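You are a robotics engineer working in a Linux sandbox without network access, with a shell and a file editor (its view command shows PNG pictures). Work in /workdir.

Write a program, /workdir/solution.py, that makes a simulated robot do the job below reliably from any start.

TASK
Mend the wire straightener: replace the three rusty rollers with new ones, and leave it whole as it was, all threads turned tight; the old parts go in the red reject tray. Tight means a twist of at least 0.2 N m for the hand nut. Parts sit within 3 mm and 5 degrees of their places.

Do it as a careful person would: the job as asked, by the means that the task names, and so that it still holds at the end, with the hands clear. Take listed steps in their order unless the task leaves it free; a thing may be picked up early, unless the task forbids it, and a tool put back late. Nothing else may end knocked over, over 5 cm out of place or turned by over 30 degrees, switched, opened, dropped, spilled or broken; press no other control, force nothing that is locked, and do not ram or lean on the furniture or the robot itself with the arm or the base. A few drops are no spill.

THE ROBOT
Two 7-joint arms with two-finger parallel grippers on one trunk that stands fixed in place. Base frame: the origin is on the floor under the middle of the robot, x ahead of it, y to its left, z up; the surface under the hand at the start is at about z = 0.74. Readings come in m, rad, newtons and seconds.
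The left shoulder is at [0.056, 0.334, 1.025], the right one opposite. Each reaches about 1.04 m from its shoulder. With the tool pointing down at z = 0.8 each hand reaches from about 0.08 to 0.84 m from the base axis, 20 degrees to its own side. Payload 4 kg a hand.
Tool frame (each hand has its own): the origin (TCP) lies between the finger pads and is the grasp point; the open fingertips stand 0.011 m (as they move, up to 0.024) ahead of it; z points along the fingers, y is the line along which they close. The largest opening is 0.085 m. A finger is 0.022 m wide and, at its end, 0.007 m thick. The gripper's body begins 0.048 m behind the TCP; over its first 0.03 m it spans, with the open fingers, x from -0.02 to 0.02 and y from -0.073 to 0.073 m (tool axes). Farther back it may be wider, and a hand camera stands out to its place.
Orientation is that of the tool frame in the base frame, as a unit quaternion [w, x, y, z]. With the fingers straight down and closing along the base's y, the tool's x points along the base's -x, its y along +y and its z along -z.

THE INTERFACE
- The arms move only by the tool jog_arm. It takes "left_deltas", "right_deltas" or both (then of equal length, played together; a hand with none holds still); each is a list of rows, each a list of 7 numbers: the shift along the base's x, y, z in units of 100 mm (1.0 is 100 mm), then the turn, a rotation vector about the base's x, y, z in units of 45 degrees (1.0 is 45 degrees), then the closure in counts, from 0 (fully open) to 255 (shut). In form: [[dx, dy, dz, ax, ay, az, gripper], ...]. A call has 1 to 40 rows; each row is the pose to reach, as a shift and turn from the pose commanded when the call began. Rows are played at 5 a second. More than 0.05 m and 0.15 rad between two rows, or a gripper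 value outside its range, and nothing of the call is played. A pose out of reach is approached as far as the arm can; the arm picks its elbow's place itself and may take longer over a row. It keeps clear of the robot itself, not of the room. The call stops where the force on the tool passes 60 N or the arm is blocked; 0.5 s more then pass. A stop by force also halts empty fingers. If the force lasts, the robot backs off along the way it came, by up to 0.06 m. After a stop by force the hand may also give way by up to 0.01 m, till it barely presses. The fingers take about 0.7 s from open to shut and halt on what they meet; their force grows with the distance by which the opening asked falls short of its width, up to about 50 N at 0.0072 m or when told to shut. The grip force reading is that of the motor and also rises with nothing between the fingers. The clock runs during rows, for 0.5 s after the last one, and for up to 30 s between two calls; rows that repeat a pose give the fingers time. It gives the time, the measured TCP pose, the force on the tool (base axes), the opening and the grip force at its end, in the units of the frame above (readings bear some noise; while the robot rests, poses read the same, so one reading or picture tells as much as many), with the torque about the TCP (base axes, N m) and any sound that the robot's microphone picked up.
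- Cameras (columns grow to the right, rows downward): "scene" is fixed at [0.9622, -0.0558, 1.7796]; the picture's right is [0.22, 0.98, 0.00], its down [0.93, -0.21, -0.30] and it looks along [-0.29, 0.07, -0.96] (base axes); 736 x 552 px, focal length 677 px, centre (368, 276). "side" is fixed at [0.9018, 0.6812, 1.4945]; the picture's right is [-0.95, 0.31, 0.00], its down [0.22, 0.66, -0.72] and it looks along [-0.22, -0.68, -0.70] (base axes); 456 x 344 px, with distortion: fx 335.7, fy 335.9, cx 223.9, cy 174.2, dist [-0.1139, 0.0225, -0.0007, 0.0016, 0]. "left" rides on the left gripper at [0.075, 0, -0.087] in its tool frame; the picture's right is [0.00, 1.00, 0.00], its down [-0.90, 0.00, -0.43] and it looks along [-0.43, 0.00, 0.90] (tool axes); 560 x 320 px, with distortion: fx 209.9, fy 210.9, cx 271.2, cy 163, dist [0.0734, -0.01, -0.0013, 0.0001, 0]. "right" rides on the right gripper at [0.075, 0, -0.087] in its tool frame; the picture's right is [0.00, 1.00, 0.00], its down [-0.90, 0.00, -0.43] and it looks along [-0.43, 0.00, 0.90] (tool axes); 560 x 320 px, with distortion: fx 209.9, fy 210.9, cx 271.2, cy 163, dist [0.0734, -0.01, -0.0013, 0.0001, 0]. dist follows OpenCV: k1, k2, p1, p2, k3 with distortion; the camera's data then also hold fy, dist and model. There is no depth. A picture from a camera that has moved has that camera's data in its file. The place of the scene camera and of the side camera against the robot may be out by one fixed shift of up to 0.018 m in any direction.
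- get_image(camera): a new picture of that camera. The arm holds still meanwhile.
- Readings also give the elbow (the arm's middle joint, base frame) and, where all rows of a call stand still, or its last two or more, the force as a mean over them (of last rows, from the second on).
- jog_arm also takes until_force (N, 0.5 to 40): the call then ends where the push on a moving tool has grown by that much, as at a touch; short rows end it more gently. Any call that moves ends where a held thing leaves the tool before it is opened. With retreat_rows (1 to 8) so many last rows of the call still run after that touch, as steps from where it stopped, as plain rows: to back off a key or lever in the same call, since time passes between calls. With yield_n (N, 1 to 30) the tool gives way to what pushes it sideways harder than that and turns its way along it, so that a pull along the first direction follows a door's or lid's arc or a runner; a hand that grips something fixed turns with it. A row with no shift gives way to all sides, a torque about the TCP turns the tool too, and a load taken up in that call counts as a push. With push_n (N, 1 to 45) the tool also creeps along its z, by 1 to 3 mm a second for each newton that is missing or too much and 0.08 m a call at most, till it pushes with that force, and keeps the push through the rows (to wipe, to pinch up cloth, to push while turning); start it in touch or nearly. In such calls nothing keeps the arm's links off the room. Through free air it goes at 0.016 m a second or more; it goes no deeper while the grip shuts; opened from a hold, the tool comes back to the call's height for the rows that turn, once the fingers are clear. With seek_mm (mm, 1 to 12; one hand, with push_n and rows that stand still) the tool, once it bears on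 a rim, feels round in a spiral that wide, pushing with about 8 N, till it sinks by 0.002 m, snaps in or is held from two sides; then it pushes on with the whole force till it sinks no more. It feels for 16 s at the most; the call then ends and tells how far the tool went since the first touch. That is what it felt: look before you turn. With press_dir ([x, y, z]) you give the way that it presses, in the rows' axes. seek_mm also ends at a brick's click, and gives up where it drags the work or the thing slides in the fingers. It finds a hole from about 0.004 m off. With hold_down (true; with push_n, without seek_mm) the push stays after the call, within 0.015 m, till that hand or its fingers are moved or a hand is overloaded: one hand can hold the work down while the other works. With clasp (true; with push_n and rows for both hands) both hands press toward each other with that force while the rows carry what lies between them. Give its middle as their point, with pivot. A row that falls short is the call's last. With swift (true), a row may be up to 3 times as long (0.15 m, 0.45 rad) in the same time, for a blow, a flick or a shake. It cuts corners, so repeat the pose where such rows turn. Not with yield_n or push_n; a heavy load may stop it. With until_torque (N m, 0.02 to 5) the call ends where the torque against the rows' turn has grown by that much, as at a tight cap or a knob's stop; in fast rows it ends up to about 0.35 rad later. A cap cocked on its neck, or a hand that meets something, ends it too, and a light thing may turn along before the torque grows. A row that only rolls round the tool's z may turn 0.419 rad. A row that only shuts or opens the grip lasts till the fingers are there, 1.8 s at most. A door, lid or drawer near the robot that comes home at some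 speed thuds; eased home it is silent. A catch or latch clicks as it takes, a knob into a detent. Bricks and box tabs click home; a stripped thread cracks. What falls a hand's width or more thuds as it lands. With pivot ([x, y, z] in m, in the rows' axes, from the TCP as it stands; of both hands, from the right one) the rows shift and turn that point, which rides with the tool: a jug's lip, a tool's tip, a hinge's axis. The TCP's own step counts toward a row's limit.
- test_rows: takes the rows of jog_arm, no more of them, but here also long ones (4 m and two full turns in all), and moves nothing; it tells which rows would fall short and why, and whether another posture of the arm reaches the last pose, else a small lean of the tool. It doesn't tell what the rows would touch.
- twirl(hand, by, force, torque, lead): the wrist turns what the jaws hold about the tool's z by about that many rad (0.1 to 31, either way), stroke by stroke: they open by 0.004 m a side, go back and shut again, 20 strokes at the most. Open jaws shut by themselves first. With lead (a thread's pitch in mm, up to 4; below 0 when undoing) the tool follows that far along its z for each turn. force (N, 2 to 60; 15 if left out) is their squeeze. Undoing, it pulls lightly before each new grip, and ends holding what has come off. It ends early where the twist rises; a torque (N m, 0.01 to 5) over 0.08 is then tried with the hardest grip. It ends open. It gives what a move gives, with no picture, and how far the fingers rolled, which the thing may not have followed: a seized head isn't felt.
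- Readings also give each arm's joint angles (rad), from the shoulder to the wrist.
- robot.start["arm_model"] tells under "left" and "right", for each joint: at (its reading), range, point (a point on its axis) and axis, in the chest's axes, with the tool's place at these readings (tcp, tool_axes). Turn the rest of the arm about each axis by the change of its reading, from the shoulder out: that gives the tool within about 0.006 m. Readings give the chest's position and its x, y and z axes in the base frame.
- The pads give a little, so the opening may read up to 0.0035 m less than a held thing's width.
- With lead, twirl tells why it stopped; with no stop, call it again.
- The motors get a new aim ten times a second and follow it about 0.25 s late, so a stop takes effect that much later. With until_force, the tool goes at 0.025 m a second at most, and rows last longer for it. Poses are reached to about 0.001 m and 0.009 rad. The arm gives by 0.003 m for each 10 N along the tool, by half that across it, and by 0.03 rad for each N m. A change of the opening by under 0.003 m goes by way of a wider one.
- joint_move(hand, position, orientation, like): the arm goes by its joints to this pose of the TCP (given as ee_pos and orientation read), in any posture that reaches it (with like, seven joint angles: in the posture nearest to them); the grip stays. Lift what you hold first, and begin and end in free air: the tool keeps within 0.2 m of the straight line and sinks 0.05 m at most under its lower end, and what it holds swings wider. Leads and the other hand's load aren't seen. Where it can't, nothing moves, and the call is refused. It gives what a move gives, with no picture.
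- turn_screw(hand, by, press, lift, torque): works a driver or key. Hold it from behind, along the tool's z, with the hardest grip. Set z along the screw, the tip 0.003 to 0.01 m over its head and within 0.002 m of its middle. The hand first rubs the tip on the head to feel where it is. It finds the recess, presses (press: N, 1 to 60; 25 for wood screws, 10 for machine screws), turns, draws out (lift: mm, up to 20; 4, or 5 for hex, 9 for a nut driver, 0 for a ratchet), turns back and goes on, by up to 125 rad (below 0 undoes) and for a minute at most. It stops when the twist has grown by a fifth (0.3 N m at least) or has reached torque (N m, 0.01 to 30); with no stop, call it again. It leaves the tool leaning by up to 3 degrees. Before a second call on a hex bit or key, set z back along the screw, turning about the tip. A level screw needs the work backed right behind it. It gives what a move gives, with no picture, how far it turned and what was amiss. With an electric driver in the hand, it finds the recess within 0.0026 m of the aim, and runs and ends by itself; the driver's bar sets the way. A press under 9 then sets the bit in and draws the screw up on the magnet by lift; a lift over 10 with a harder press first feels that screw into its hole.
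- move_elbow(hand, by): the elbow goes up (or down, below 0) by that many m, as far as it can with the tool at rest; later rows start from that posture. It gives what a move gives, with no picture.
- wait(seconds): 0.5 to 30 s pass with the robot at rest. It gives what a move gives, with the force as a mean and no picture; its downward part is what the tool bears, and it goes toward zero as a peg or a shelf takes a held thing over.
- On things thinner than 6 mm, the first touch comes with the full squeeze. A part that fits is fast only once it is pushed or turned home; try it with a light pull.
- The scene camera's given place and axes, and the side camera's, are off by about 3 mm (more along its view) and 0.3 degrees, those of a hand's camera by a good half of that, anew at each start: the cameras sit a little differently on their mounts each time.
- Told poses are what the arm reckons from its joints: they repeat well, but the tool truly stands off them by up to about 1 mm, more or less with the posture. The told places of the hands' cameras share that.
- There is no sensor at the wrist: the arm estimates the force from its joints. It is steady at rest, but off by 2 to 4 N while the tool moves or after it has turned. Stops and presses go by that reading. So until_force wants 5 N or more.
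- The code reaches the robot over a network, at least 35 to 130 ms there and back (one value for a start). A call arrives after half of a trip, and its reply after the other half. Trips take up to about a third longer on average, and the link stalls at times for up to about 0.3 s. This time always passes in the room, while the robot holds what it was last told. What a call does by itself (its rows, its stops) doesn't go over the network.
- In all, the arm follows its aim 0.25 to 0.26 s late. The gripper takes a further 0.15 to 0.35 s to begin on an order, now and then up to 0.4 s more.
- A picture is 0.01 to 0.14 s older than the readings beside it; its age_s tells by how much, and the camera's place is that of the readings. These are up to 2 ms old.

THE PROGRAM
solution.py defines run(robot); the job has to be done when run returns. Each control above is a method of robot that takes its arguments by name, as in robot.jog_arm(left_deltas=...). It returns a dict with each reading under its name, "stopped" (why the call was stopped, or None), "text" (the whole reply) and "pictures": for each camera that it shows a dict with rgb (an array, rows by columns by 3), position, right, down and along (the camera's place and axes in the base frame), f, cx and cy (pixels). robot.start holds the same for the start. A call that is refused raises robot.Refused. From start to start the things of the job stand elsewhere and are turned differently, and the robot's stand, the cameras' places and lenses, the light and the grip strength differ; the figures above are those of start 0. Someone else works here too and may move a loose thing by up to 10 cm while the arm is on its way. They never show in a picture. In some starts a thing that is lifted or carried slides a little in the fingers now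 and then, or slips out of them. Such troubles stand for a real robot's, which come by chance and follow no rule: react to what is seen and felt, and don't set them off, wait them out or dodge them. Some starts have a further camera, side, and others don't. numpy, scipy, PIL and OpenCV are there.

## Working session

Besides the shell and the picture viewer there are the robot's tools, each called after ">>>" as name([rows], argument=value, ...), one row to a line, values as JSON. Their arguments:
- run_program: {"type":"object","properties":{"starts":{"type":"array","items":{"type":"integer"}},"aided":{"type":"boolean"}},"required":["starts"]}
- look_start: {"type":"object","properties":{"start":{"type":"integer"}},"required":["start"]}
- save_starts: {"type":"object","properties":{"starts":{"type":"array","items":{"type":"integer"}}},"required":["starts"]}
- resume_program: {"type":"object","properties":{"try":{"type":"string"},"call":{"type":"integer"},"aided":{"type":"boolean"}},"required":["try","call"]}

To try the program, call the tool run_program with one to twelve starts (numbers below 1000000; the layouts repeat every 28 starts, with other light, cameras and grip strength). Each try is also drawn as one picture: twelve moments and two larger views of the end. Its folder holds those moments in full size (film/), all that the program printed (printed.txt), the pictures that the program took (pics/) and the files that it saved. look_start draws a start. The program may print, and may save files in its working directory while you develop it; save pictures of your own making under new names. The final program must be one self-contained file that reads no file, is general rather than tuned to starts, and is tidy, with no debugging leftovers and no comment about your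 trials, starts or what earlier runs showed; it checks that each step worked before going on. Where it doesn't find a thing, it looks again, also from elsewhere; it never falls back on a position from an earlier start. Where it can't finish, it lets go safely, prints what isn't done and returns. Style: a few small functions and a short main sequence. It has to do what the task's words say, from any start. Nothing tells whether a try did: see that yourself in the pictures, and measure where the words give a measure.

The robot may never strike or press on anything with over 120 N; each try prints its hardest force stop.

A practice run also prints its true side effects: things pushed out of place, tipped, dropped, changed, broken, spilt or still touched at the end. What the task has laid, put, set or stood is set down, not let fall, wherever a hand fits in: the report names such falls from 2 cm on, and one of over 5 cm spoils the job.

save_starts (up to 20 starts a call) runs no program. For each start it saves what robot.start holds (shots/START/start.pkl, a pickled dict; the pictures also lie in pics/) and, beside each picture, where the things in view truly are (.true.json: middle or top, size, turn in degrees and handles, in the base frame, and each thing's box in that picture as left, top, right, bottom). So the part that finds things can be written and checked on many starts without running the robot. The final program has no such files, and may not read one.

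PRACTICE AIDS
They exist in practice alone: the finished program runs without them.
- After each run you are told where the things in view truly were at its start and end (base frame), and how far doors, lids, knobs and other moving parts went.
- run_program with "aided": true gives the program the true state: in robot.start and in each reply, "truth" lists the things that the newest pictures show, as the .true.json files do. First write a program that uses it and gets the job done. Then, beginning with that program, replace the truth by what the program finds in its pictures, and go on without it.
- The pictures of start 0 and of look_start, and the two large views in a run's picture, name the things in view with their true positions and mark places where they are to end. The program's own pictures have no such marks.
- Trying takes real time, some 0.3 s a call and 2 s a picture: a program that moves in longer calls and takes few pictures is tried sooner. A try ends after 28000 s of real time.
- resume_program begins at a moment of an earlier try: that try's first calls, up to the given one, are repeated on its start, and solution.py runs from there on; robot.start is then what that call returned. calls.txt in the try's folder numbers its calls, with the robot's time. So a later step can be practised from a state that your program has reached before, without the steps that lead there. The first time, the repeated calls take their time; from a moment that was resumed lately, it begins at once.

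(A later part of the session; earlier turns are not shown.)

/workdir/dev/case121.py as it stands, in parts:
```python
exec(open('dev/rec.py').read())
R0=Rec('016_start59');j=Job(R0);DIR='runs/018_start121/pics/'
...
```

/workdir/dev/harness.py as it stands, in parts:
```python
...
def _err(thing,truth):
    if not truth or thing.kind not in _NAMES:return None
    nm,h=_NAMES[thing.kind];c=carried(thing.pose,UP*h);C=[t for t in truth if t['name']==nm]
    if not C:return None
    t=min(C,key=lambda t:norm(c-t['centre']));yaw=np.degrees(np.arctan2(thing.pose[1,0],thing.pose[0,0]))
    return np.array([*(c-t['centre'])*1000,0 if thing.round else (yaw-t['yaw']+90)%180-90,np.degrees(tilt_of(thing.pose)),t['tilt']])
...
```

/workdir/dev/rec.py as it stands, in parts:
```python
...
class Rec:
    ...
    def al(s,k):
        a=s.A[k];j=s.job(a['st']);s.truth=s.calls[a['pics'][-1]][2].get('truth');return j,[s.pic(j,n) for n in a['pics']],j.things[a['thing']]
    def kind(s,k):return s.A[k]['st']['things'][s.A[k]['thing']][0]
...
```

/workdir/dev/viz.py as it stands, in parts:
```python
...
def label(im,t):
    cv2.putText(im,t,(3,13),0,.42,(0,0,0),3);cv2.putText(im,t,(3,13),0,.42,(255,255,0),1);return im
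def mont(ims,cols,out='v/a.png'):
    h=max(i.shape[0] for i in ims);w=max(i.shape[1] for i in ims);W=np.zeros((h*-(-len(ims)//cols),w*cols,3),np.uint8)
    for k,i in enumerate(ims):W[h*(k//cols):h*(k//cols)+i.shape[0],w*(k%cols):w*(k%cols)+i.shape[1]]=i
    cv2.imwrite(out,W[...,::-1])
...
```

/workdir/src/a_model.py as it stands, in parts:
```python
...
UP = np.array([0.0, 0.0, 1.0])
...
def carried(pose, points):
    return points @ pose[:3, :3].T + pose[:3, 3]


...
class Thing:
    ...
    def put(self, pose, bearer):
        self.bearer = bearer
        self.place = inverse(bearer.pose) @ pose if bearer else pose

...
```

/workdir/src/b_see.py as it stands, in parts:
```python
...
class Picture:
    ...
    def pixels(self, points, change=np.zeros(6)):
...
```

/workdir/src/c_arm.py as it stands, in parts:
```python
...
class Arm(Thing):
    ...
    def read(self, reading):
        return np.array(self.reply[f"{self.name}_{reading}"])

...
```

View /workdir/v/a.png

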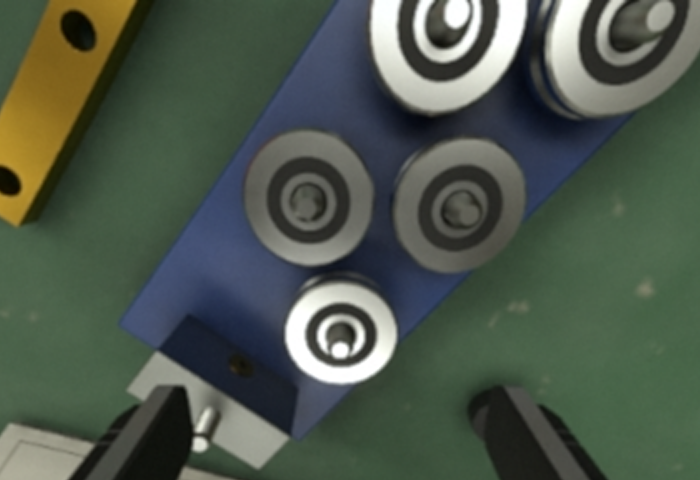

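>>> run_program(starts=[124,125,126,127,128,129,130,131,132,133,134,135], aided=true)

```text
start 124: the program ran to its end; ended at 1262 s after 547 calls; force stops 0; side effects: none; picture: runs/020_start124/film.png
truly, at the start (base frame, m): straightener body middle [0.66, -0.005, 0.775], turned 70.0 degrees; grooved roller middle [0.608, -0.086, 0.773], turned 70.0 degrees; grooved roller middle [0.852, -0.185, 0.749], turned -4.0 degrees; grooved roller middle [0.547, -0.377, 0.749], turned 138.0 degrees; grooved roller middle [0.678, -0.012, 0.773], turned 70.0 degrees; grooved roller middle [0.652, 0.031, 0.773], turned 70.0 degrees; grooved roller middle [0.7, 0.046, 0.773], turned 70.0 degrees; grooved roller middle [0.629, -0.271, 0.757], turned 156.0 degrees; long keeper bar middle [0.641, 0.002, 0.788], turned 70.0 degrees; short keeper bar middle [0.678, -0.012, 0.788], turned 70.0 degrees; roller guard middle [0.66, -0.005, 0.809], turned 70.0 degrees; hand nut middle [0.609, -0.141, 0.808], turned 70.0 degrees; hand nut middle [0.71, 0.13, 0.808], turned 70.0 degrees; rusty roller middle [0.657, -0.071, 0.773], turned 70.0 degrees; rusty roller middle [0.63, -0.028, 0.773], turned 70.0 degrees; rusty roller middle [0.673, 0.089, 0.773], turned 70.0 degrees
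truly, at the end (base frame, m): straightener body middle [0.66, -0.005, 0.775], turned 70.0 degrees; grooved roller middle [0.608, -0.086, 0.773], turned 69.0 degrees; grooved roller middle [0.673, 0.089, 0.773], turned 80.0 degrees; grooved roller middle [0.656, -0.071, 0.773], turned 166.0 degrees; grooved roller middle [0.678, -0.012, 0.773], turned 69.0 degrees; grooved roller middle [0.652, 0.031, 0.773], turned 69.0 degrees; grooved roller middle [0.7, 0.046, 0.773], turned 70.0 degrees; grooved roller middle [0.63, -0.027, 0.773], turned 132.0 degrees; long keeper bar middle [0.642, 0.002, 0.788], turned 70.0 degrees; short keeper bar middle [0.679, -0.012, 0.788], turned 70.0 degrees; roller guard middle [0.661, -0.005, 0.809], turned 69.0 degrees; hand nut middle [0.609, -0.141, 0.808], turned -47.0 degrees; hand nut middle [0.71, 0.13, 0.808], turned -60.0 degrees; rusty roller middle [0.787, 0.251, 0.753], turned 50.0 degrees; rusty roller middle [0.671, 0.251, 0.753], turned 80.0 degrees; rusty roller middle [0.729, 0.25, 0.753], turned 130.0 degrees
The rollers are replaced and the straightener is whole and tight.

start 125: the program ran to its end; ended at 1007 s after 448 calls; force stops 0; side effects: none; picture: runs/020_start125/film.png
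truly, at the start (base frame, m): straightener body middle [0.569, 0.019, 0.775], turned 89.0 degrees; grooved roller middle [0.548, -0.074, 0.773], turned 89.0 degrees; grooved roller middle [0.668, -0.37, 0.749], turned 82.0 degrees; grooved roller middle [0.679, -0.078, 0.749], turned -91.0 degrees; grooved roller middle [0.589, 0.019, 0.773], turned 89.0 degrees; grooved roller middle [0.549, 0.05, 0.773], turned 89.0 degrees; grooved roller middle [0.59, 0.081, 0.773], turned 89.0 degrees; grooved roller middle [0.394, -0.313, 0.749], turned 133.0 degrees; long keeper bar middle [0.549, 0.019, 0.788], turned 89.0 degrees; short keeper bar middle [0.589, 0.019, 0.788], turned 89.0 degrees; roller guard middle [0.569, 0.019, 0.809], turned 89.0 degrees; hand nut middle [0.568, -0.126, 0.808], turned 89.0 degrees; hand nut middle [0.57, 0.164, 0.808], turned 89.0 degrees; rusty roller middle [0.588, -0.043, 0.773], turned 89.0 degrees; rusty roller middle [0.549, -0.012, 0.773], turned 89.0 degrees; rusty roller middle [0.55, 0.112, 0.773], turned 89.0 degrees
truly, at the end (base frame, m): straightener body middle [0.569, 0.019, 0.775], turned 89.0 degrees; grooved roller middle [0.548, -0.074, 0.773], turned 89.0 degrees; grooved roller middle [0.549, -0.012, 0.773], turned 85.0 degrees; grooved roller middle [0.55, 0.112, 0.773], turned -6.0 degrees; grooved roller middle [0.589, 0.019, 0.773], turned 89.0 degrees; grooved roller middle [0.549, 0.05, 0.773], turned 89.0 degrees; grooved roller middle [0.59, 0.081, 0.773], turned 89.0 degrees; grooved roller middle [0.588, -0.043, 0.773], turned 161.0 degrees; long keeper bar middle [0.549, 0.018, 0.788], turned 89.0 degrees; short keeper bar middle [0.589, 0.019, 0.788], turned 89.0 degrees; roller guard middle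 [0.569, 0.019, 0.809], turned 89.0 degrees; hand nut middle [0.568, -0.126, 0.808], turned -35.0 degrees; hand nut middle [0.571, 0.164, 0.808], turned -28.0 degrees; rusty roller middle [0.682, 0.3, 0.753], turned 60.0 degrees; rusty roller middle [0.566, 0.3, 0.753], turned 90.0 degrees; rusty roller middle [0.626, 0.301, 0.753], turned 137.0 degrees
The rollers are replaced and the straightener is whole and tight.

start 126: the program ran to its end; ended at 1075 s after 470 calls; force stops 0; side effects: none; picture: runs/020_start126/film.png
truly, at the start (base frame, m): straightener body middle [0.535, -0.028, 0.775], turned 97.0 degrees; grooved roller middle [0.527, -0.122, 0.773], turned 97.0 degrees; grooved roller middle [0.573, -0.408, 0.749], turned -67.0 degrees; grooved roller middle [0.708, -0.091, 0.749], turned -137.0 degrees; grooved roller middle [0.555, -0.025, 0.773], turned 97.0 degrees; grooved roller middle [0.511, 0.001, 0.773], turned 97.0 degrees; grooved roller middle [0.547, 0.036, 0.773], turned 97.0 degrees; grooved roller middle [0.885, -0.165, 0.758], turned -81.0 degrees; long keeper bar middle [0.515, -0.03, 0.788], turned 97.0 degrees; short keeper bar middle [0.555, -0.025, 0.788], turned 97.0 degrees; roller guard middle [0.535, -0.028, 0.809], turned 97.0 degrees; hand nut middle [0.553, -0.171, 0.808], turned 97.0 degrees; hand nut middle [0.516, 0.116, 0.808], turned 97.0 degrees; rusty roller middle [0.563, -0.086, 0.773], turned 97.0 degrees; rusty roller middle [0.519, -0.061, 0.773], turned 97.0 degrees; rusty roller middle [0.503, 0.062, 0.773], turned 97.0 degrees
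truly, at the end (base frame, m): straightener body middle [0.535, -0.028, 0.775], turned 97.0 degrees; grooved roller middle [0.527, -0.123, 0.773], turned 97.0 degrees; grooved roller middle [0.562, -0.087, 0.773], turned -23.0 degrees; grooved roller middle [0.519, -0.061, 0.773], turned -150.0 degrees; grooved roller middle [0.555, -0.025, 0.773], turned 97.0 degrees; grooved roller middle [0.511, 0.001, 0.773], turned 97.0 degrees; grooved roller middle [0.547, 0.036, 0.773], turned 97.0 degrees; grooved roller middle [0.503, 0.062, 0.773], turned -74.0 degrees; long keeper bar middle [0.515, -0.03, 0.788], turned 97.0 degrees; short keeper bar middle [0.554, -0.025, 0.788], turned 97.0 degrees; roller guard middle [0.534, -0.028, 0.809], turned 97.0 degrees; hand nut middle [0.553, -0.171, 0.808], turned -40.0 degrees; hand nut middle [0.516, 0.116, 0.808], turned -34.0 degrees; rusty roller middle [0.687, 0.251, 0.753], turned -179.0 degrees; rusty roller middle [0.572, 0.251, 0.753], turned 80.0 degrees; rusty roller middle [0.629, 0.25, 0.753], turned 129.0 degrees
The rollers are replaced and the straightener is whole and tight.

start 127: the program ran to its end; ended at 1077 s after 467 calls; force stops 0; side effects: none; picture: runs/020_start127/film.png
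truly, at the start (base frame, m): straightener body middle [0.708, -0.063, 0.775], turned -90.0 degrees; grooved roller middle [0.728, 0.03, 0.773], turned -90.0 degrees; grooved roller middle [0.831, 0.108, 0.749], turned 146.0 degrees; grooved roller middle [0.616, 0.307, 0.749], turned -20.0 degrees; grooved roller middle [0.688, -0.063, 0.773], turned -90.0 degrees; grooved roller middle [0.728, -0.094, 0.773], turned -90.0 degrees; grooved roller middle [0.688, -0.125, 0.773], turned -90.0 degrees; grooved roller middle [0.817, -0.011, 0.749], turned 1.0 degrees; long keeper bar middle [0.728, -0.063, 0.788], turned -90.0 degrees; short keeper bar middle [0.688, -0.063, 0.788], turned -90.0 degrees; roller guard middle [0.708, -0.063, 0.809], turned -90.0 degrees; hand nut middle [0.708, 0.082, 0.808], turned -90.0 degrees; hand nut middle [0.707, -0.208, 0.808], turned -90.0 degrees; rusty roller middle [0.688, -0.001, 0.773], turned -90.0 degrees; rusty roller middle [0.728, -0.032, 0.773], turned -90.0 degrees; rusty roller middle [0.727, -0.156, 0.773], turned -90.0 degrees
truly, at the end (base frame, m): straightener body middle [0.708, -0.063, 0.775], turned -90.0 degrees; grooved roller middle [0.728, 0.03, 0.773], turned -90.0 degrees; grooved roller middle [0.688, -0.001, 0.773], turned 165.0 degrees; grooved roller middle [0.728, -0.032, 0.773], turned 16.0 degrees; grooved roller middle [0.688, -0.063, 0.773], turned -90.0 degrees; grooved roller middle [0.728, -0.094, 0.773], turned -90.0 degrees; grooved roller middle [0.687, -0.125, 0.773], turned -90.0 degrees; grooved roller middle [0.728, -0.156, 0.773], turned -60.0 degrees; long keeper bar middle [0.728, -0.063, 0.788], turned -90.0 degrees; short keeper bar middle [0.688, -0.063, 0.788], turned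 -90.0 degrees; roller guard middle [0.708, -0.062, 0.809], turned -90.0 degrees; hand nut middle [0.708, 0.082, 0.808], turned 153.0 degrees; hand nut middle [0.707, -0.208, 0.808], turned 150.0 degrees; rusty roller middle [0.66, -0.351, 0.753], turned -94.0 degrees; rusty roller middle [0.775, -0.35, 0.753], turned -120.0 degrees; rusty roller middle [0.717, -0.352, 0.753], turned -41.0 degrees
The rollers are replaced and the straightener is whole and tight.

start 128: the program ran to its end; ended at 1056 s after 459 calls; force stops 0; side effects: none; picture: runs/020_start128/film.png
truly, at the start (base frame, m): straightener body middle [0.632, -0.075, 0.775], turned 83.0 degrees; grooved roller middle [0.601, -0.165, 0.773], turned 83.0 degrees; grooved roller middle [0.612, -0.466, 0.749], turned 174.0 degrees; grooved roller middle [0.771, -0.251, 0.754], turned -107.0 degrees; grooved roller middle [0.652, -0.077, 0.773], turned 83.0 degrees; grooved roller middle [0.616, -0.042, 0.773], turned 83.0 degrees; grooved roller middle [0.66, -0.016, 0.773], turned 83.0 degrees; grooved roller middle [0.916, -0.294, 0.749], turned -10.0 degrees; long keeper bar middle [0.612, -0.073, 0.788], turned 83.0 degrees; short keeper bar middle [0.652, -0.077, 0.788], turned 83.0 degrees; roller guard middle [0.632, -0.075, 0.809], turned 83.0 degrees; hand nut middle [0.614, -0.219, 0.808], turned 83.0 degrees; hand nut middle [0.65, 0.069, 0.808], turned 83.0 degrees; rusty roller middle [0.644, -0.139, 0.773], turned 83.0 degrees; rusty roller middle [0.608, -0.103, 0.773], turned 83.0 degrees; rusty roller middle [0.624, 0.02, 0.773], turned 83.0 degrees
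truly, at the end (base frame, m): straightener body middle [0.632, -0.075, 0.775], turned 83.0 degrees; grooved roller middle [0.601, -0.165, 0.773], turned 83.0 degrees; grooved roller middle [0.644, -0.139, 0.773], turned -148.0 degrees; grooved roller middle [0.609, -0.104, 0.773], turned 166.0 degrees; grooved roller middle [0.652, -0.077, 0.773], turned 83.0 degrees; grooved roller middle [0.616, -0.041, 0.773], turned 83.0 degrees; grooved roller middle [0.659, -0.016, 0.773], turned 83.0 degrees; grooved roller middle [0.623, 0.02, 0.773], turned 89.0 degrees; long keeper bar middle [0.612, -0.072, 0.788], turned 83.0 degrees; short keeper bar middle [0.651, -0.078, 0.788], turned 83.0 degrees; roller guard middle [0.633, -0.076, 0.809], turned 83.0 degrees; hand nut middle [0.614, -0.219, 0.808], turned -43.0 degrees; hand nut middle [0.65, 0.069, 0.808], turned -36.0 degrees; rusty roller middle [0.689, 0.2, 0.753], turned 50.0 degrees; rusty roller middle [0.571, 0.201, 0.753], turned 80.0 degrees; rusty roller middle [0.629, 0.199, 0.753], turned 129.0 degrees
The rollers are replaced and the straightener is whole and tight.

start 129: the program ran to its end; ended at 1004 s after 443 calls; force stops 0; side effects: none; picture: runs/020_start129/film.png
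truly, at the start (base frame, m): straightener body middle [0.555, -0.033, 0.775], turned 86.0 degrees; grooved roller middle [0.529, -0.124, 0.773], turned 86.0 degrees; grooved roller middle [0.708, -0.365, 0.749], turned -32.0 degrees; grooved roller middle [0.499, -0.285, 0.749], turned -177.0 degrees; grooved roller middle [0.575, -0.034, 0.773], turned 86.0 degrees; grooved roller middle [0.537, -0.001, 0.773], turned 86.0 degrees; grooved roller middle [0.579, 0.028, 0.773], turned 86.0 degrees; grooved roller middle [0.631, -0.271, 0.759], turned -28.0 degrees; long keeper bar middle [0.535, -0.032, 0.788], turned 86.0 degrees; short keeper bar middle [0.575, -0.034, 0.788], turned 86.0 degrees; roller guard middle [0.555, -0.033, 0.809], turned 86.0 degrees; hand nut middle [0.546, -0.178, 0.808], turned 86.0 degrees; hand nut middle [0.564, 0.112, 0.808], turned 86.0 degrees; rusty roller middle [0.571, -0.096, 0.773], turned 86.0 degrees; rusty roller middle [0.533, -0.063, 0.773], turned 86.0 degrees; rusty roller middle [0.541, 0.061, 0.773], turned 86.0 degrees
truly, at the end (base frame, m): straightener body middle [0.555, -0.033, 0.775], turned 86.0 degrees; grooved roller middle [0.529, -0.125, 0.773], turned 86.0 degrees; grooved roller middle [0.533, -0.063, 0.773], turned -37.0 degrees; grooved roller middle [0.571, -0.096, 0.773], turned -160.0 degrees; grooved roller middle [0.575, -0.034, 0.773], turned 86.0 degrees; grooved roller middle [0.537, 0.0, 0.773], turned 86.0 degrees; grooved roller middle [0.579, 0.028, 0.773], turned 86.0 degrees; grooved roller middle [0.541, 0.061, 0.773], turned 106.0 degrees; long keeper bar middle [0.535, -0.032, 0.788], turned 86.0 degrees; short keeper bar middle [0.575, -0.035, 0.788], turned 86.0 degrees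; roller guard middle [0.555, -0.034, 0.809], turned 86.0 degrees; hand nut middle [0.546, -0.178, 0.808], turned -37.0 degrees; hand nut middle [0.564, 0.112, 0.808], turned -35.0 degrees; rusty roller middle [0.687, 0.3, 0.753], turned -170.0 degrees; rusty roller middle [0.572, 0.3, 0.753], turned 90.0 degrees; rusty roller middle [0.633, 0.301, 0.753], turned 139.0 degrees
The rollers are replaced and the straightener is whole and tight.

start 130: the program ran to its end; ended at 1019 s after 435 calls; force stops 0; side effects: none; picture: runs/020_start130/film.png
truly, at the start (base frame, m): straightener body middle [0.701, -0.06, 0.775], turned 92.0 degrees; grooved roller middle [0.685, -0.153, 0.773], turned 92.0 degrees; grooved roller middle [0.647, -0.429, 0.749], turned -123.0 degrees; grooved roller middle [0.534, -0.263, 0.749], turned -58.0 degrees; grooved roller middle [0.721, -0.059, 0.773], turned 92.0 degrees; grooved roller middle [0.68, -0.03, 0.773], turned 92.0 degrees; grooved roller middle [0.719, 0.003, 0.773], turned 92.0 degrees; grooved roller middle [0.867, -0.349, 0.749], turned 107.0 degrees; long keeper bar middle [0.681, -0.061, 0.788], turned 92.0 degrees; short keeper bar middle [0.721, -0.059, 0.788], turned 92.0 degrees; roller guard middle [0.701, -0.06, 0.809], turned 92.0 degrees; hand nut middle [0.707, -0.205, 0.808], turned 92.0 degrees; hand nut middle [0.695, 0.085, 0.808], turned 92.0 degrees; rusty roller middle [0.724, -0.121, 0.773], turned 92.0 degrees; rusty roller middle [0.683, -0.092, 0.773], turned 92.0 degrees; rusty roller middle [0.677, 0.032, 0.773], turned 92.0 degrees
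truly, at the end (base frame, m): straightener body middle [0.701, -0.06, 0.775], turned 92.0 degrees; grooved roller middle [0.685, -0.154, 0.773], turned 92.0 degrees; grooved roller middle [0.683, -0.092, 0.773], turned -115.0 degrees; grooved roller middle [0.723, -0.121, 0.773], turned -38.0 degrees; grooved roller middle [0.721, -0.059, 0.773], turned 92.0 degrees; grooved roller middle [0.68, -0.029, 0.773], turned 92.0 degrees; grooved roller middle [0.719, 0.003, 0.773], turned 92.0 degrees; grooved roller middle [0.677, 0.032, 0.773], turned 68.0 degrees; long keeper bar middle [0.682, -0.061, 0.788], turned 92.0 degrees; short keeper bar middle [0.722, -0.058, 0.788], turned 93.0 degrees; roller guard middle [0.701, -0.061, 0.809], turned 93.0 degrees; hand nut middle [0.707, -0.205, 0.808], turned -21.0 degrees; hand nut middle [0.695, 0.085, 0.808], turned -34.0 degrees; rusty roller middle [0.739, 0.249, 0.753], turned 110.0 degrees; rusty roller middle [0.621, 0.251, 0.753], turned 80.0 degrees; rusty roller middle [0.677, 0.252, 0.753], turned 130.0 degrees
The rollers are replaced and the straightener is whole and tight.

start 131: the program ran to its end; ended at 1354 s after 603 calls; force stops 0; side effects: none; picture: runs/020_start131/film.png
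truly, at the start (base frame, m): straightener body middle [0.668, -0.02, 0.775], turned 142.0 degrees; grooved roller middle [0.729, -0.093, 0.773], turned 142.0 degrees; grooved roller middle [0.494, -0.278, 0.749], turned -180.0 degrees; grooved roller middle [0.597, -0.21, 0.749], turned 126.0 degrees; grooved roller middle [0.68, -0.004, 0.773], turned 142.0 degrees; grooved roller middle [0.631, -0.017, 0.773], turned 142.0 degrees; grooved roller middle [0.631, 0.034, 0.773], turned 142.0 degrees; grooved roller middle [0.881, -0.342, 0.749], turned -139.0 degrees; long keeper bar middle [0.655, -0.036, 0.788], turned 142.0 degrees; short keeper bar middle [0.68, -0.004, 0.788], turned 142.0 degrees; roller guard middle [0.668, -0.02, 0.809], turned 142.0 degrees; hand nut middle [0.782, -0.108, 0.808], turned 142.0 degrees; hand nut middle [0.553, 0.069, 0.808], turned 142.0 degrees; rusty roller middle [0.729, -0.042, 0.773], turned 142.0 degrees; rusty roller middle [0.68, -0.055, 0.773], turned 142.0 degrees; rusty roller middle [0.582, 0.021, 0.773], turned 142.0 degrees
truly, at the end (base frame, m): straightener body middle [0.667, -0.02, 0.775], turned 142.0 degrees; grooved roller middle [0.729, -0.093, 0.773], turned 142.0 degrees; grooved roller middle [0.728, -0.042, 0.773], turned -53.0 degrees; grooved roller middle [0.68, -0.054, 0.773], turned 170.0 degrees; grooved roller middle [0.68, -0.004, 0.773], turned 142.0 degrees; grooved roller middle [0.63, -0.017, 0.773], turned 141.0 degrees; grooved roller middle [0.631, 0.034, 0.773], turned 142.0 degrees; grooved roller middle [0.582, 0.021, 0.773], turned -144.0 degrees; long keeper bar middle [0.655, -0.035, 0.788], turned 142.0 degrees; short keeper bar middle [0.679, -0.004, 0.788], turned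 142.0 degrees; roller guard middle [0.668, -0.021, 0.809], turned 142.0 degrees; hand nut middle [0.782, -0.109, 0.808], turned 51.0 degrees; hand nut middle [0.553, 0.069, 0.808], turned 8.0 degrees; rusty roller middle [0.688, 0.2, 0.753], turned -180.0 degrees; rusty roller middle [0.571, 0.201, 0.753], turned 130.0 degrees; rusty roller middle [0.628, 0.2, 0.753], turned 159.0 degrees
The rollers are replaced and the straightener is whole and tight.

start 132: the program ran to its end; ended at 1005 s after 435 calls; force stops 0; side effects: none; picture: runs/020_start132/film.png
truly, at the start (base frame, m): straightener body middle [0.692, 0.053, 0.775], turned -92.0 degrees; grooved roller middle [0.716, 0.145, 0.773], turned -92.0 degrees; grooved roller middle [1.017, 0.303, 0.749], turned 55.0 degrees; grooved roller middle [0.597, 0.264, 0.749], turned 173.0 degrees; grooved roller middle [0.672, 0.053, 0.773], turned -92.0 degrees; grooved roller middle [0.71, 0.021, 0.773], turned -92.0 degrees; grooved roller middle [0.669, -0.008, 0.773], turned -92.0 degrees; grooved roller middle [0.803, 0.196, 0.749], turned -18.0 degrees; long keeper bar middle [0.712, 0.052, 0.788], turned -92.0 degrees; short keeper bar middle [0.672, 0.053, 0.788], turned -92.0 degrees; roller guard middle [0.692, 0.053, 0.809], turned -92.0 degrees; hand nut middle [0.698, 0.198, 0.808], turned -92.0 degrees; hand nut middle [0.685, -0.092, 0.808], turned -92.0 degrees; rusty roller middle [0.674, 0.115, 0.773], turned -93.0 degrees; rusty roller middle [0.713, 0.083, 0.773], turned -92.0 degrees; rusty roller middle [0.708, -0.041, 0.773], turned -92.0 degrees
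truly, at the end (base frame, m): straightener body middle [0.692, 0.053, 0.775], turned -92.0 degrees; grooved roller middle [0.716, 0.145, 0.773], turned -92.0 degrees; grooved roller middle [0.707, -0.041, 0.773], turned 22.0 degrees; grooved roller middle [0.713, 0.082, 0.773], turned -148.0 degrees; grooved roller middle [0.672, 0.053, 0.773], turned -93.0 degrees; grooved roller middle [0.71, 0.021, 0.773], turned -92.0 degrees; grooved roller middle [0.669, -0.008, 0.773], turned -92.0 degrees; grooved roller middle [0.675, 0.115, 0.773], turned -6.0 degrees; long keeper bar middle [0.712, 0.051, 0.788], turned -92.0 degrees; short keeper bar middle [0.672, 0.053, 0.788], turned -93.0 degrees; roller guard middle [0.692, 0.052, 0.809], turned -93.0 degrees; hand nut middle [0.698, 0.197, 0.808], turned 159.0 degrees; hand nut middle [0.685, -0.092, 0.808], turned 149.0 degrees; rusty roller middle [0.76, -0.25, 0.753], turned -80.0 degrees; rusty roller middle [0.876, -0.25, 0.753], turned -120.0 degrees; rusty roller middle [0.82, -0.251, 0.753], turned -39.0 degrees
The rollers are replaced and the straightener is whole and tight.

start 133: the program ran to its end; ended at 1056 s after 453 calls; force stops 0; side effects: none; picture: runs/020_start133/film.png
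truly, at the start (base frame, m): straightener body middle [0.625, -0.097, 0.775], turned 110.0 degrees; grooved roller middle [0.637, -0.191, 0.773], turned 110.0 degrees; grooved roller middle [0.518, -0.357, 0.749], turned 11.0 degrees; grooved roller middle [0.603, -0.409, 0.755], turned -122.0 degrees; grooved roller middle [0.644, -0.09, 0.773], turned 110.0 degrees; grooved roller middle [0.595, -0.074, 0.773], turned 110.0 degrees; grooved roller middle [0.623, -0.031, 0.773], turned 110.0 degrees; grooved roller middle [0.904, -0.319, 0.749], turned -114.0 degrees; long keeper bar middle [0.606, -0.103, 0.788], turned 110.0 degrees; short keeper bar middle [0.644, -0.09, 0.788], turned 110.0 degrees; roller guard middle [0.625, -0.097, 0.809], turned 110.0 degrees; hand nut middle [0.673, -0.233, 0.808], turned 110.0 degrees; hand nut middle [0.576, 0.04, 0.808], turned 110.0 degrees; rusty roller middle [0.664, -0.148, 0.773], turned 110.0 degrees; rusty roller middle [0.616, -0.133, 0.773], turned 110.0 degrees; rusty roller middle [0.575, -0.016, 0.773], turned 110.0 degrees
truly, at the end (base frame, m): straightener body middle [0.625, -0.097, 0.775], turned 110.0 degrees; grooved roller middle [0.637, -0.191, 0.773], turned 109.0 degrees; grooved roller middle [0.664, -0.148, 0.773], turned 63.0 degrees; grooved roller middle [0.616, -0.132, 0.773], turned -26.0 degrees; grooved roller middle [0.644, -0.09, 0.773], turned 110.0 degrees; grooved roller middle [0.595, -0.074, 0.773], turned 110.0 degrees; grooved roller middle [0.623, -0.031, 0.773], turned 110.0 degrees; grooved roller middle [0.575, -0.016, 0.773], turned -160.0 degrees; long keeper bar middle [0.606, -0.103, 0.788], turned 110.0 degrees; short keeper bar middle [0.644, -0.089, 0.788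], turned 110.0 degrees; roller guard middle [0.626, -0.097, 0.809], turned 110.0 degrees; hand nut middle [0.673, -0.233, 0.808], turned -1.0 degrees; hand nut middle [0.576, 0.04, 0.808], turned 0.0 degrees; rusty roller middle [0.738, 0.2, 0.753], turned -179.0 degrees; rusty roller middle [0.621, 0.2, 0.753], turned 80.0 degrees; rusty roller middle [0.676, 0.203, 0.753], turned 130.0 degrees
The rollers are replaced and the straightener is whole and tight.

start 134: the program ran to its end; ended at 1018 s after 435 calls; force stops 0; side effects: none; picture: runs/020_start134/film.png
truly, at the start (base frame, m): straightener body middle [0.617, 0.0, 0.775], turned 137.0 degrees; grooved roller middle [0.671, -0.078, 0.773], turned 137.0 degrees; grooved roller middle [0.777, -0.21, 0.749], turned 114.0 degrees; grooved roller middle [0.63, -0.205, 0.749], turned -174.0 degrees; grooved roller middle [0.631, 0.014, 0.773], turned 137.0 degrees; grooved roller middle [0.581, 0.007, 0.773], turned 137.0 degrees; grooved roller middle [0.586, 0.057, 0.773], turned 137.0 degrees; grooved roller middle [0.517, -0.428, 0.749], turned 87.0 degrees; long keeper bar middle [0.603, -0.015, 0.788], turned 137.0 degrees; short keeper bar middle [0.631, 0.015, 0.788], turned 137.0 degrees; roller guard middle [0.617, 0.0, 0.809], turned 137.0 degrees; hand nut middle [0.723, -0.099, 0.808], turned 137.0 degrees; hand nut middle [0.512, 0.099, 0.808], turned 137.0 degrees; rusty roller middle [0.676, -0.028, 0.773], turned 137.0 degrees; rusty roller middle [0.626, -0.036, 0.773], turned 137.0 degrees; rusty roller middle [0.536, 0.049, 0.773], turned 137.0 degrees
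truly, at the end (base frame, m): straightener body middle [0.617, 0.0, 0.775], turned 137.0 degrees; grooved roller middle [0.672, -0.079, 0.773], turned 138.0 degrees; grooved roller middle [0.536, 0.049, 0.773], turned 92.0 degrees; grooved roller middle [0.626, -0.036, 0.773], turned -137.0 degrees; grooved roller middle [0.631, 0.014, 0.773], turned 137.0 degrees; grooved roller middle [0.581, 0.007, 0.773], turned 137.0 degrees; grooved roller middle [0.586, 0.057, 0.773], turned 137.0 degrees; grooved roller middle [0.676, -0.028, 0.773], turned 178.0 degrees; long keeper bar middle [0.604, -0.015, 0.788], turned 136.0 degrees; short keeper bar middle [0.631, 0.014, 0.788], turned 137.0 degrees; roller guard middle [0.617, -0.002, 0.809], turned 137.0 degrees; hand nut middle [0.723, -0.099, 0.808], turned 23.0 degrees; hand nut middle [0.512, 0.099, 0.808], turned 9.0 degrees; rusty roller middle [0.687, 0.25, 0.753], turned -170.0 degrees; rusty roller middle [0.571, 0.25, 0.753], turned 80.0 degrees; rusty roller middle [0.632, 0.252, 0.753], turned 160.0 degrees
The rollers are replaced and the straightener is whole and tight.

start 135: the program ran to its end; ended at 1092 s after 461 calls; force stops 0; side effects: none; picture: runs/020_start135/film.png
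truly, at the start (base frame, m): straightener body middle [0.669, 0.084, 0.775], turned 90.0 degrees; grooved roller middle [0.65, -0.009, 0.773], turned 90.0 degrees; grooved roller middle [0.561, -0.075, 0.749], turned -15.0 degrees; grooved roller middle [0.472, -0.19, 0.749], turned -124.0 degrees; grooved roller middle [0.689, 0.084, 0.773], turned 90.0 degrees; grooved roller middle [0.649, 0.115, 0.773], turned 90.0 degrees; grooved roller middle [0.689, 0.146, 0.773], turned 90.0 degrees; grooved roller middle [0.866, -0.16, 0.759], turned 127.0 degrees; long keeper bar middle [0.649, 0.084, 0.788], turned 90.0 degrees; short keeper bar middle [0.689, 0.084, 0.788], turned 90.0 degrees; roller guard middle [0.669, 0.084, 0.809], turned 90.0 degrees; hand nut middle [0.67, -0.061, 0.808], turned 90.0 degrees; hand nut middle [0.668, 0.229, 0.808], turned 90.0 degrees; rusty roller middle [0.69, 0.022, 0.773], turned 90.0 degrees; rusty roller middle [0.65, 0.053, 0.773], turned 90.0 degrees; rusty roller middle [0.649, 0.177, 0.773], turned 90.0 degrees
truly, at the end (base frame, m): straightener body middle [0.669, 0.084, 0.775], turned 90.0 degrees; grooved roller middle [0.65, -0.009, 0.773], turned 91.0 degrees; grooved roller middle [0.65, 0.053, 0.773], turned -86.0 degrees; grooved roller middle [0.689, 0.022, 0.773], turned -106.0 degrees; grooved roller middle [0.689, 0.084, 0.773], turned 90.0 degrees; grooved roller middle [0.649, 0.115, 0.773], turned 90.0 degrees; grooved roller middle [0.689, 0.146, 0.773], turned 90.0 degrees; grooved roller middle [0.649, 0.177, 0.773], turned -133.0 degrees; long keeper bar middle [0.65, 0.084, 0.788], turned 90.0 degrees; short keeper bar middle [0.69, 0.084, 0.788], turned 90.0 degrees; roller guard middle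 [0.67, 0.084, 0.809], turned 90.0 degrees; hand nut middle [0.67, -0.061, 0.808], turned -33.0 degrees; hand nut middle [0.669, 0.229, 0.808], turned -19.0 degrees; rusty roller middle [0.689, 0.35, 0.753], turned 60.0 degrees; rusty roller middle [0.572, 0.35, 0.753], turned 89.0 degrees; rusty roller middle [0.628, 0.352, 0.753], turned 139.0 degrees
The rollers are replaced and the straightener is whole and tight.
```

```bash
cd /workdir; for f in runs/020_*/log.txt; do grep -B1 RETRY $f | grep -v '^--' | cut -c1-130 | sed "s/^/$(echo $f | cut -c15-17) /"; done; python3 dev/slides.py '020_*' | cut -c1-110 | tr -s ' \n' ' '; echo; grep -c "go_home<find_fallen" runs/020_*/log.txt | cut -c15- | tr '\n' ' '
```

```text
124 138 t365 r900 R rise<seize<take n3  [640.9   1.3 836.1] w0.0 F [ 0.7  1.1 -2.4] Tz -0.07 
124 == RETRY STEP Slipped('a part slipped from the fingers')
124 270 t696 r1682 R travel<carry_over<set_down n7  [ 470.4 -419.4  793.8] w0.0 F [0.7 0.8 0.5] Tz -0.14 STOP stopped in row 7 (right 
124 == RETRY STEP Slipped('a part slipped from the fingers')
124 288 t735 r1742 R travel<carry_over<refit n11  [ 562.6 -141.7  835.9] w0.0 F [-0.5  0.8 -2.1] Tz 0.03 STOP stopped in row 8 (right 
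124 == RETRY STEP Slipped('a part slipped from the fingers')
124 352 t872 r1995 R rise<seize<take n3  [ 650.2 -629.2  787.5] w0.0 F [-0.6 -0.6 -0.3] Tz -0.13 
124 == RETRY STEP Slipped('a part slipped from the fingers')
127 137 t362 r856 R rise<seize<take n3  [727.1 -66.  838.9] w0.0 F [-0.9  0.3  0.5] Tz 0.03 
127 == RETRY STEP Slipped('a part slipped from the fingers')
131 249 t611 r1641 L rise<seize<take n5  [725.9 -37.5 835.8] w0.0 F [2.  0.3 1.6] Tz -0.14 STOP stopped in row 5 (left hand): the held
131 == RETRY STEP Slipped('a part slipped from the fingers')
131 294 t709 r1797 R travel<carry_over<refit n13  [ 664.1 -104.4  825.8] w0.0 F [-0.2  0.2 -0.5] Tz -0.19 STOP stopped in row 11 (righ
131 == RETRY STEP Slipped('a part slipped from the fingers')
131 359 t836 r2040 R travel<carry_over<refit n19  [ 480.7 -473.8  876.2] w0.0 F [-1.8  2.5  1.4] Tz -0.04 STOP stopped in row 7 (right
131 == RETRY STEP Slipped('a part slipped from the fingers')
131 377 t870 r2082 R travel<carry_over<refit n19  [ 526.  -473.4  809.1] w0.0 F [ 0.8  4.1 -1.8] Tz 0.18 STOP stopped in row 8 (right 
131 == RETRY STEP Slipped('a part slipped from the fingers')
135 241 t612 r1513 L travel<carry_over<refit n9  [648.   53.  838.1] w0.0 F [-0.2  1.1 -1. ] Tz -0.10 STOP stopped in row 9 (left hand
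135 == RETRY STEP Slipped('a part slipped from the fingers')
020_start124 moved 270 grooved roller 98 -> [0.573, -0.331, 0.749] tilt 0 moved 288 grooved roller 72 -> [0.571, -0.263, 0.749] tilt 0 moved 349 short keeper bar 56 -> [0.705, -0.644, 0.746] tilt 0 020_start125 slide 107 hand nut [-1.2 -2.4 0.4] tilt 0 020_start126 020_start127 slide 214 rusty roller [-0.6 0.8 2.1] tilt 0 moved 287 long keeper bar 76 -> [0.358, -0.105, 0.746] tilt 0 moved 289 long keeper bar 17 -> [0.36, -0.122, 0.746] tilt 0 020_start128 slide 295 long keeper bar [ 0.2 -0.5 3.4] tilt 0 020_start129 020_start130 020_start131 moved 294 grooved roller 80 -> [0.542, -0.152, 0.749] tilt 180 moved 359 long keeper bar 37 -> [0.407, -0.526, 0.746] tilt 0 moved 377 long keeper bar 51 -> [0.454, -0.53, 0.746] tilt 0 slide 431 roller guard [0. 0.3 7.5] tilt 0 020_start132 slide 292 grooved roller [-0.2 0.1 14.7] tilt 0 020_start133 slide 61 hand nut [-0.4 2.2 0.3] tilt 0 020_start134 020_start135 slide 30 hand nut [-2.7 1.6 -2.2] tilt 0 slide 34 hand nut [-3.1 2.1 -2.3] tilt 0 slide 38 hand nut [-3. 2. -1.9] tilt 0 slide 42 hand nut [-2.7 1.9 -1.8] tilt 0 slide 46 hand nut [-2.9 1.7 -2.4] tilt 0 slide 50 hand nut [-3.2 2. -2.5] tilt 0 slide 56 hand nut [-3.2 2. -3.5] tilt 0 moved 241 grooved roller 65 -> [0.592, 0.007, 0.749] tilt 180 
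124/log.txt:4 125/log.txt:0 126/log.txt:1 127/log.txt:2 128/log.txt:0 129/log.txt:0 130/log.txt:0 131/log.txt:4 132/log.txt:0 133/log.txt:0 134/log.txt:0 135/log.txt:1 
```

```bash
cd /workdir && cat > t.py <<'E'
exec(open('dev/rec.py').read())
ims=[]
for name in('020_start131','020_start135'):
    R=Rec(name);seen=set()
    for k,a in enumerate(R.A):
        if R.kind(k)=='roller' and 'look_at_load<slide_on' in a['who'] and a['pics'][0] not in seen:
            seen.add(a['pics'][0]);j,p,t=R.al(k);t.put(a['pose'],None);e=_err(t,R.truth)
            u,v=p[0].pixels(carried(t.pose,UP*.012)).astype(int);im=np.uint8(p[0].data['rgb'])[v-48:v+48,u-52:u+52]
            im=np.uint8(255*(cv2.resize(im,None,fx=3.3,fy=3.3,interpolation=cv2.INTER_CUBIC)/255.)**.7);ims.append(label(im,f'{name[-3:]} tilt {e[5]:.0f}'))
mont(ims,3)
E
python3 t.py
```

```text
(no output)
```

View /workdir/v/a.png

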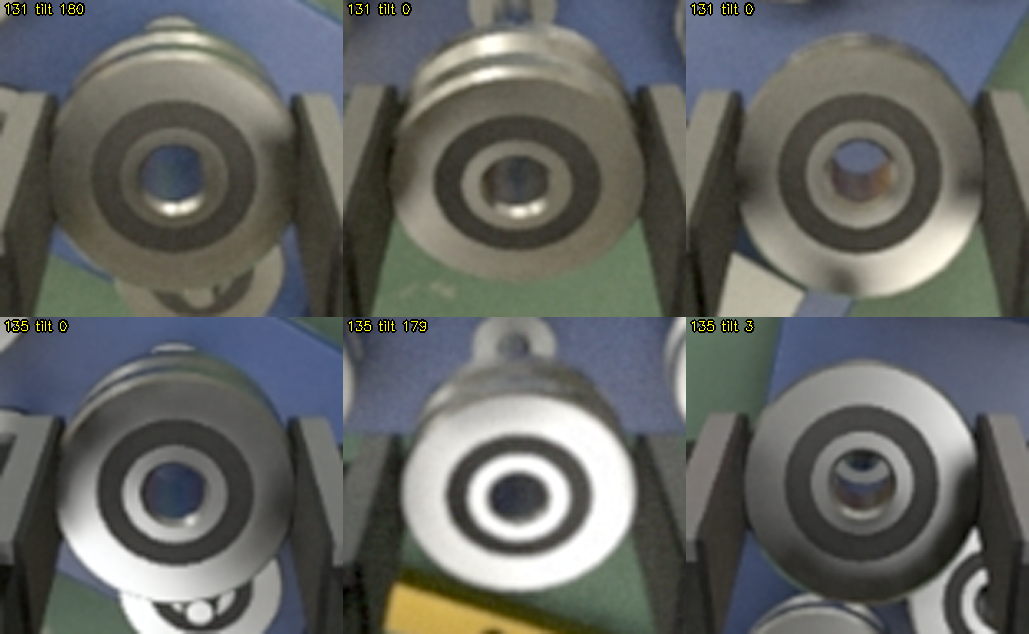

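```bash
cd /workdir && cut -c1-220 dev/mock.py
```

```text
import pickle,glob,time,sys,traceback
for f in sorted(glob.glob('src/*.py')):exec(compile(open(f).read(),f,'exec'))
np.set_printoptions(precision=3,suppress=True,linewidth=200)
LAY=pickle.load(open('dev/layouts.pkl','rb'))
class Mock:
    class Refused(Exception):pass
    def __init__(s,i):
        st=pickle.load(open(f'shots/{i}/start.pkl','rb'));s.pics=st['pictures']
        for d in glob.glob(f'runs/004_start{i}'):s.pics=dict(s.pics,scene=pickle.load(open(d+'/pics.pkl','rb'))[0]['pictures']['scene'])
        s.pose={h:frame(st[h+'_ee_pos'],Rotation.from_quat(np.roll(st[h+'_orientation'],-1)).as_rotvec()) for h in('left','right')}
        s.w={'left':.0853,'right':.0853};s.t=0;s.tg=0;s.calls=0;s.npic=0;s.tw=0;s.start=s.reply();s.worst=(1,)
    def reply(s,**k):
        r={'stopped':None,'clock':s.t,'pictures':s.pics,'text':''}
        for h in s.pose:
            r[h+'_ee_pos']=s.pose[h][:3,3].copy();r[h+'_orientation']=np.roll(Rotation.from_matrix(s.pose[h][:3,:3]).as_quat(),1)
            r[h+'_gripper_width']=s.w[h];r[h+'_ft_torque']=[0,0,s.tw];r[h+'_force']=[0,0,0];r[h+'_mean force']=[0,0,0]
        r.update(k);return r
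    def get_image(s,camera):s.npic+=1;s.t+=.3;return s.reply()
    def wait(s,seconds):s.t+=seconds;return s.reply()
    def joint_move(s,hand,position,orientation,like=None):
        s.pose[hand]=frame(position,Rotation.from_quat(np.roll(orientation,-1)).as_rotvec());s.t+=4;return s.reply()
    def jog_arm(s,left_deltas=None,right_deltas=None,**o):
        h='left' if left_deltas else 'right';rows=np.array(left_deltas or right_deltas);P=s.pose[h];prev=P;s.calls+=1
        arm=JOB.arms[h=='right'];stop=None
        for r in rows:
            Q=frame(turn=r[3:6]*np.pi/4)@P;Q[:3,3]=P[:3,3]+r[:3]/10
            d=inverse(prev)@Q;a=turn_of(d)
            assert 0<=r[6]<=255
            assert norm(d[:3,3])<=.05 and (norm(a)<=.15 or (norm(a)<=.419 and norm(a[:2])<1e-3 and norm(d[:3,3])<.0005)),('row',d[:3,3],a)
            assert arm.stretch(Q)<.735 or s.calls<3,('reach',arm.stretch(Q))
            dt=max(.2,norm(a)/1.22,norm(d[:3,3])/.025 if 'until_force' in o else 0);s.t+=dt;s.tg+=dt*(r[6]>180);prev=Q
        s.t+=.6;s.tg+=.6*(r[6]>180);s.pose[h]=Q;w=.0853*(1-r[6]/255);s.tw=0
        tip=carried(Q,np.array([0,0,.014]))
        near=[t for t in JOB.things if t.kind in GRIPS and (t.bearer is arm or norm(carried(t.pose,UP*(GRIPS[t.kind][2]+.01))-tip)<.016)]
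        if near:
            w=max(w,GRIPS[near[0].kind][0])
            if near[0].kind=='nut' and r[6]>250:s.tw=.6
        s.w[h]=w
        return s.reply(stopped=stop)
_Job=Job
class Job(_Job):
    def __init__(s,r):
        global JOB;JOB=s;_Job.__init__(s,r)
def align(pictures,thing,things,*a,**k):return .9
def spot(job,picture,thing,around=None):
    if thing in job.spares:
        n=L['new'][job.spares.index(thing)];c=np.array(n['centre']);t=np.radians(n['tilt']);ax=np.zeros(3)
        if t>.1:
            l=carried(inverse(L['board']),c);out=np.array([0,np.sign(l[1]),0.]) if abs(l[1])-.035>abs(l[0])-.115 else np.array([np.sign(l[0]),0,0.])
            ax=np.cross(UP,L['board'][:3,:3]@out)*t
        thing.put(frame(c,ax)@frame(-UP*.009),None)
    else:thing.put(L[thing.kind]@frame(turn=UP*np.pi*(thing.kind=='body')*0),None)
    return True
def _rusty(job):
    photograph(job,job.body.pose[:3,3],.16)
    for k in (1,3,4):job.rollers[k].kind='rusty roller'
    return [job.rollers[k] for k in (1,3,4)]
misfit=lambda *a:0;rusty_rollers=_rusty;notice_changes=lambda j:0
_low=Arm.lower
def _lower(s,d):
    _low(s,d-(.012 if sys._getframe(1).f_code.co_name=='set_down' else .006));return 'touch'
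Arm.lower=_lower
_take=take
def take(job,part,*a,**k):
    arm=_take(job,part,*a,**k);NOTE.append('%s:%s%.1f'%(part.kind[:2],arm.name[0],tilt_of(arm.pose)) if tilt_of(arm.pose)>.1 else part.kind[:2]);return arm
_T=Turner
class Turner(_T):
    def __init__(s,j,n):_T.__init__(s,j,n);NOTE.append('N%s%.1f/%.1f'%(s.arm.name[0],s.lean,s.high-s.low))
Turner.comes_off=lambda s:sys._getframe(1).f_code.co_name=='unscrew' and _T.comes_off(s)
_eh=empty_hands
def empty_hands(j):
    f=sys._getframe(1).f_locals.get('failure')
    if f:NOTE.append('<<%s>>'%f)
    _eh(j)
if __name__=='__main__':
  exec(open('dev/viz.py').read());IMS=[]
  for i in map(int,sys.argv[1:]) if sys.argv[1:] else range(28):
    L=LAY[i];r=Mock(i);t=time.process_time();NOTE=[];print(i,end=' ')
    try:run(r)
    except Exception:print(traceback.format_exc()[-500:])
    print('   sim %.0f grip %.0f calls %d pics %d cpu %.0f'%(r.t,r.tg,r.calls,r.npic,time.process_time()-t),*NOTE,flush=True)
    IMS.append(label(plan(JOB),str(i)))
  if len(IMS)<7:mont(IMS,2,'v/m.png')
```

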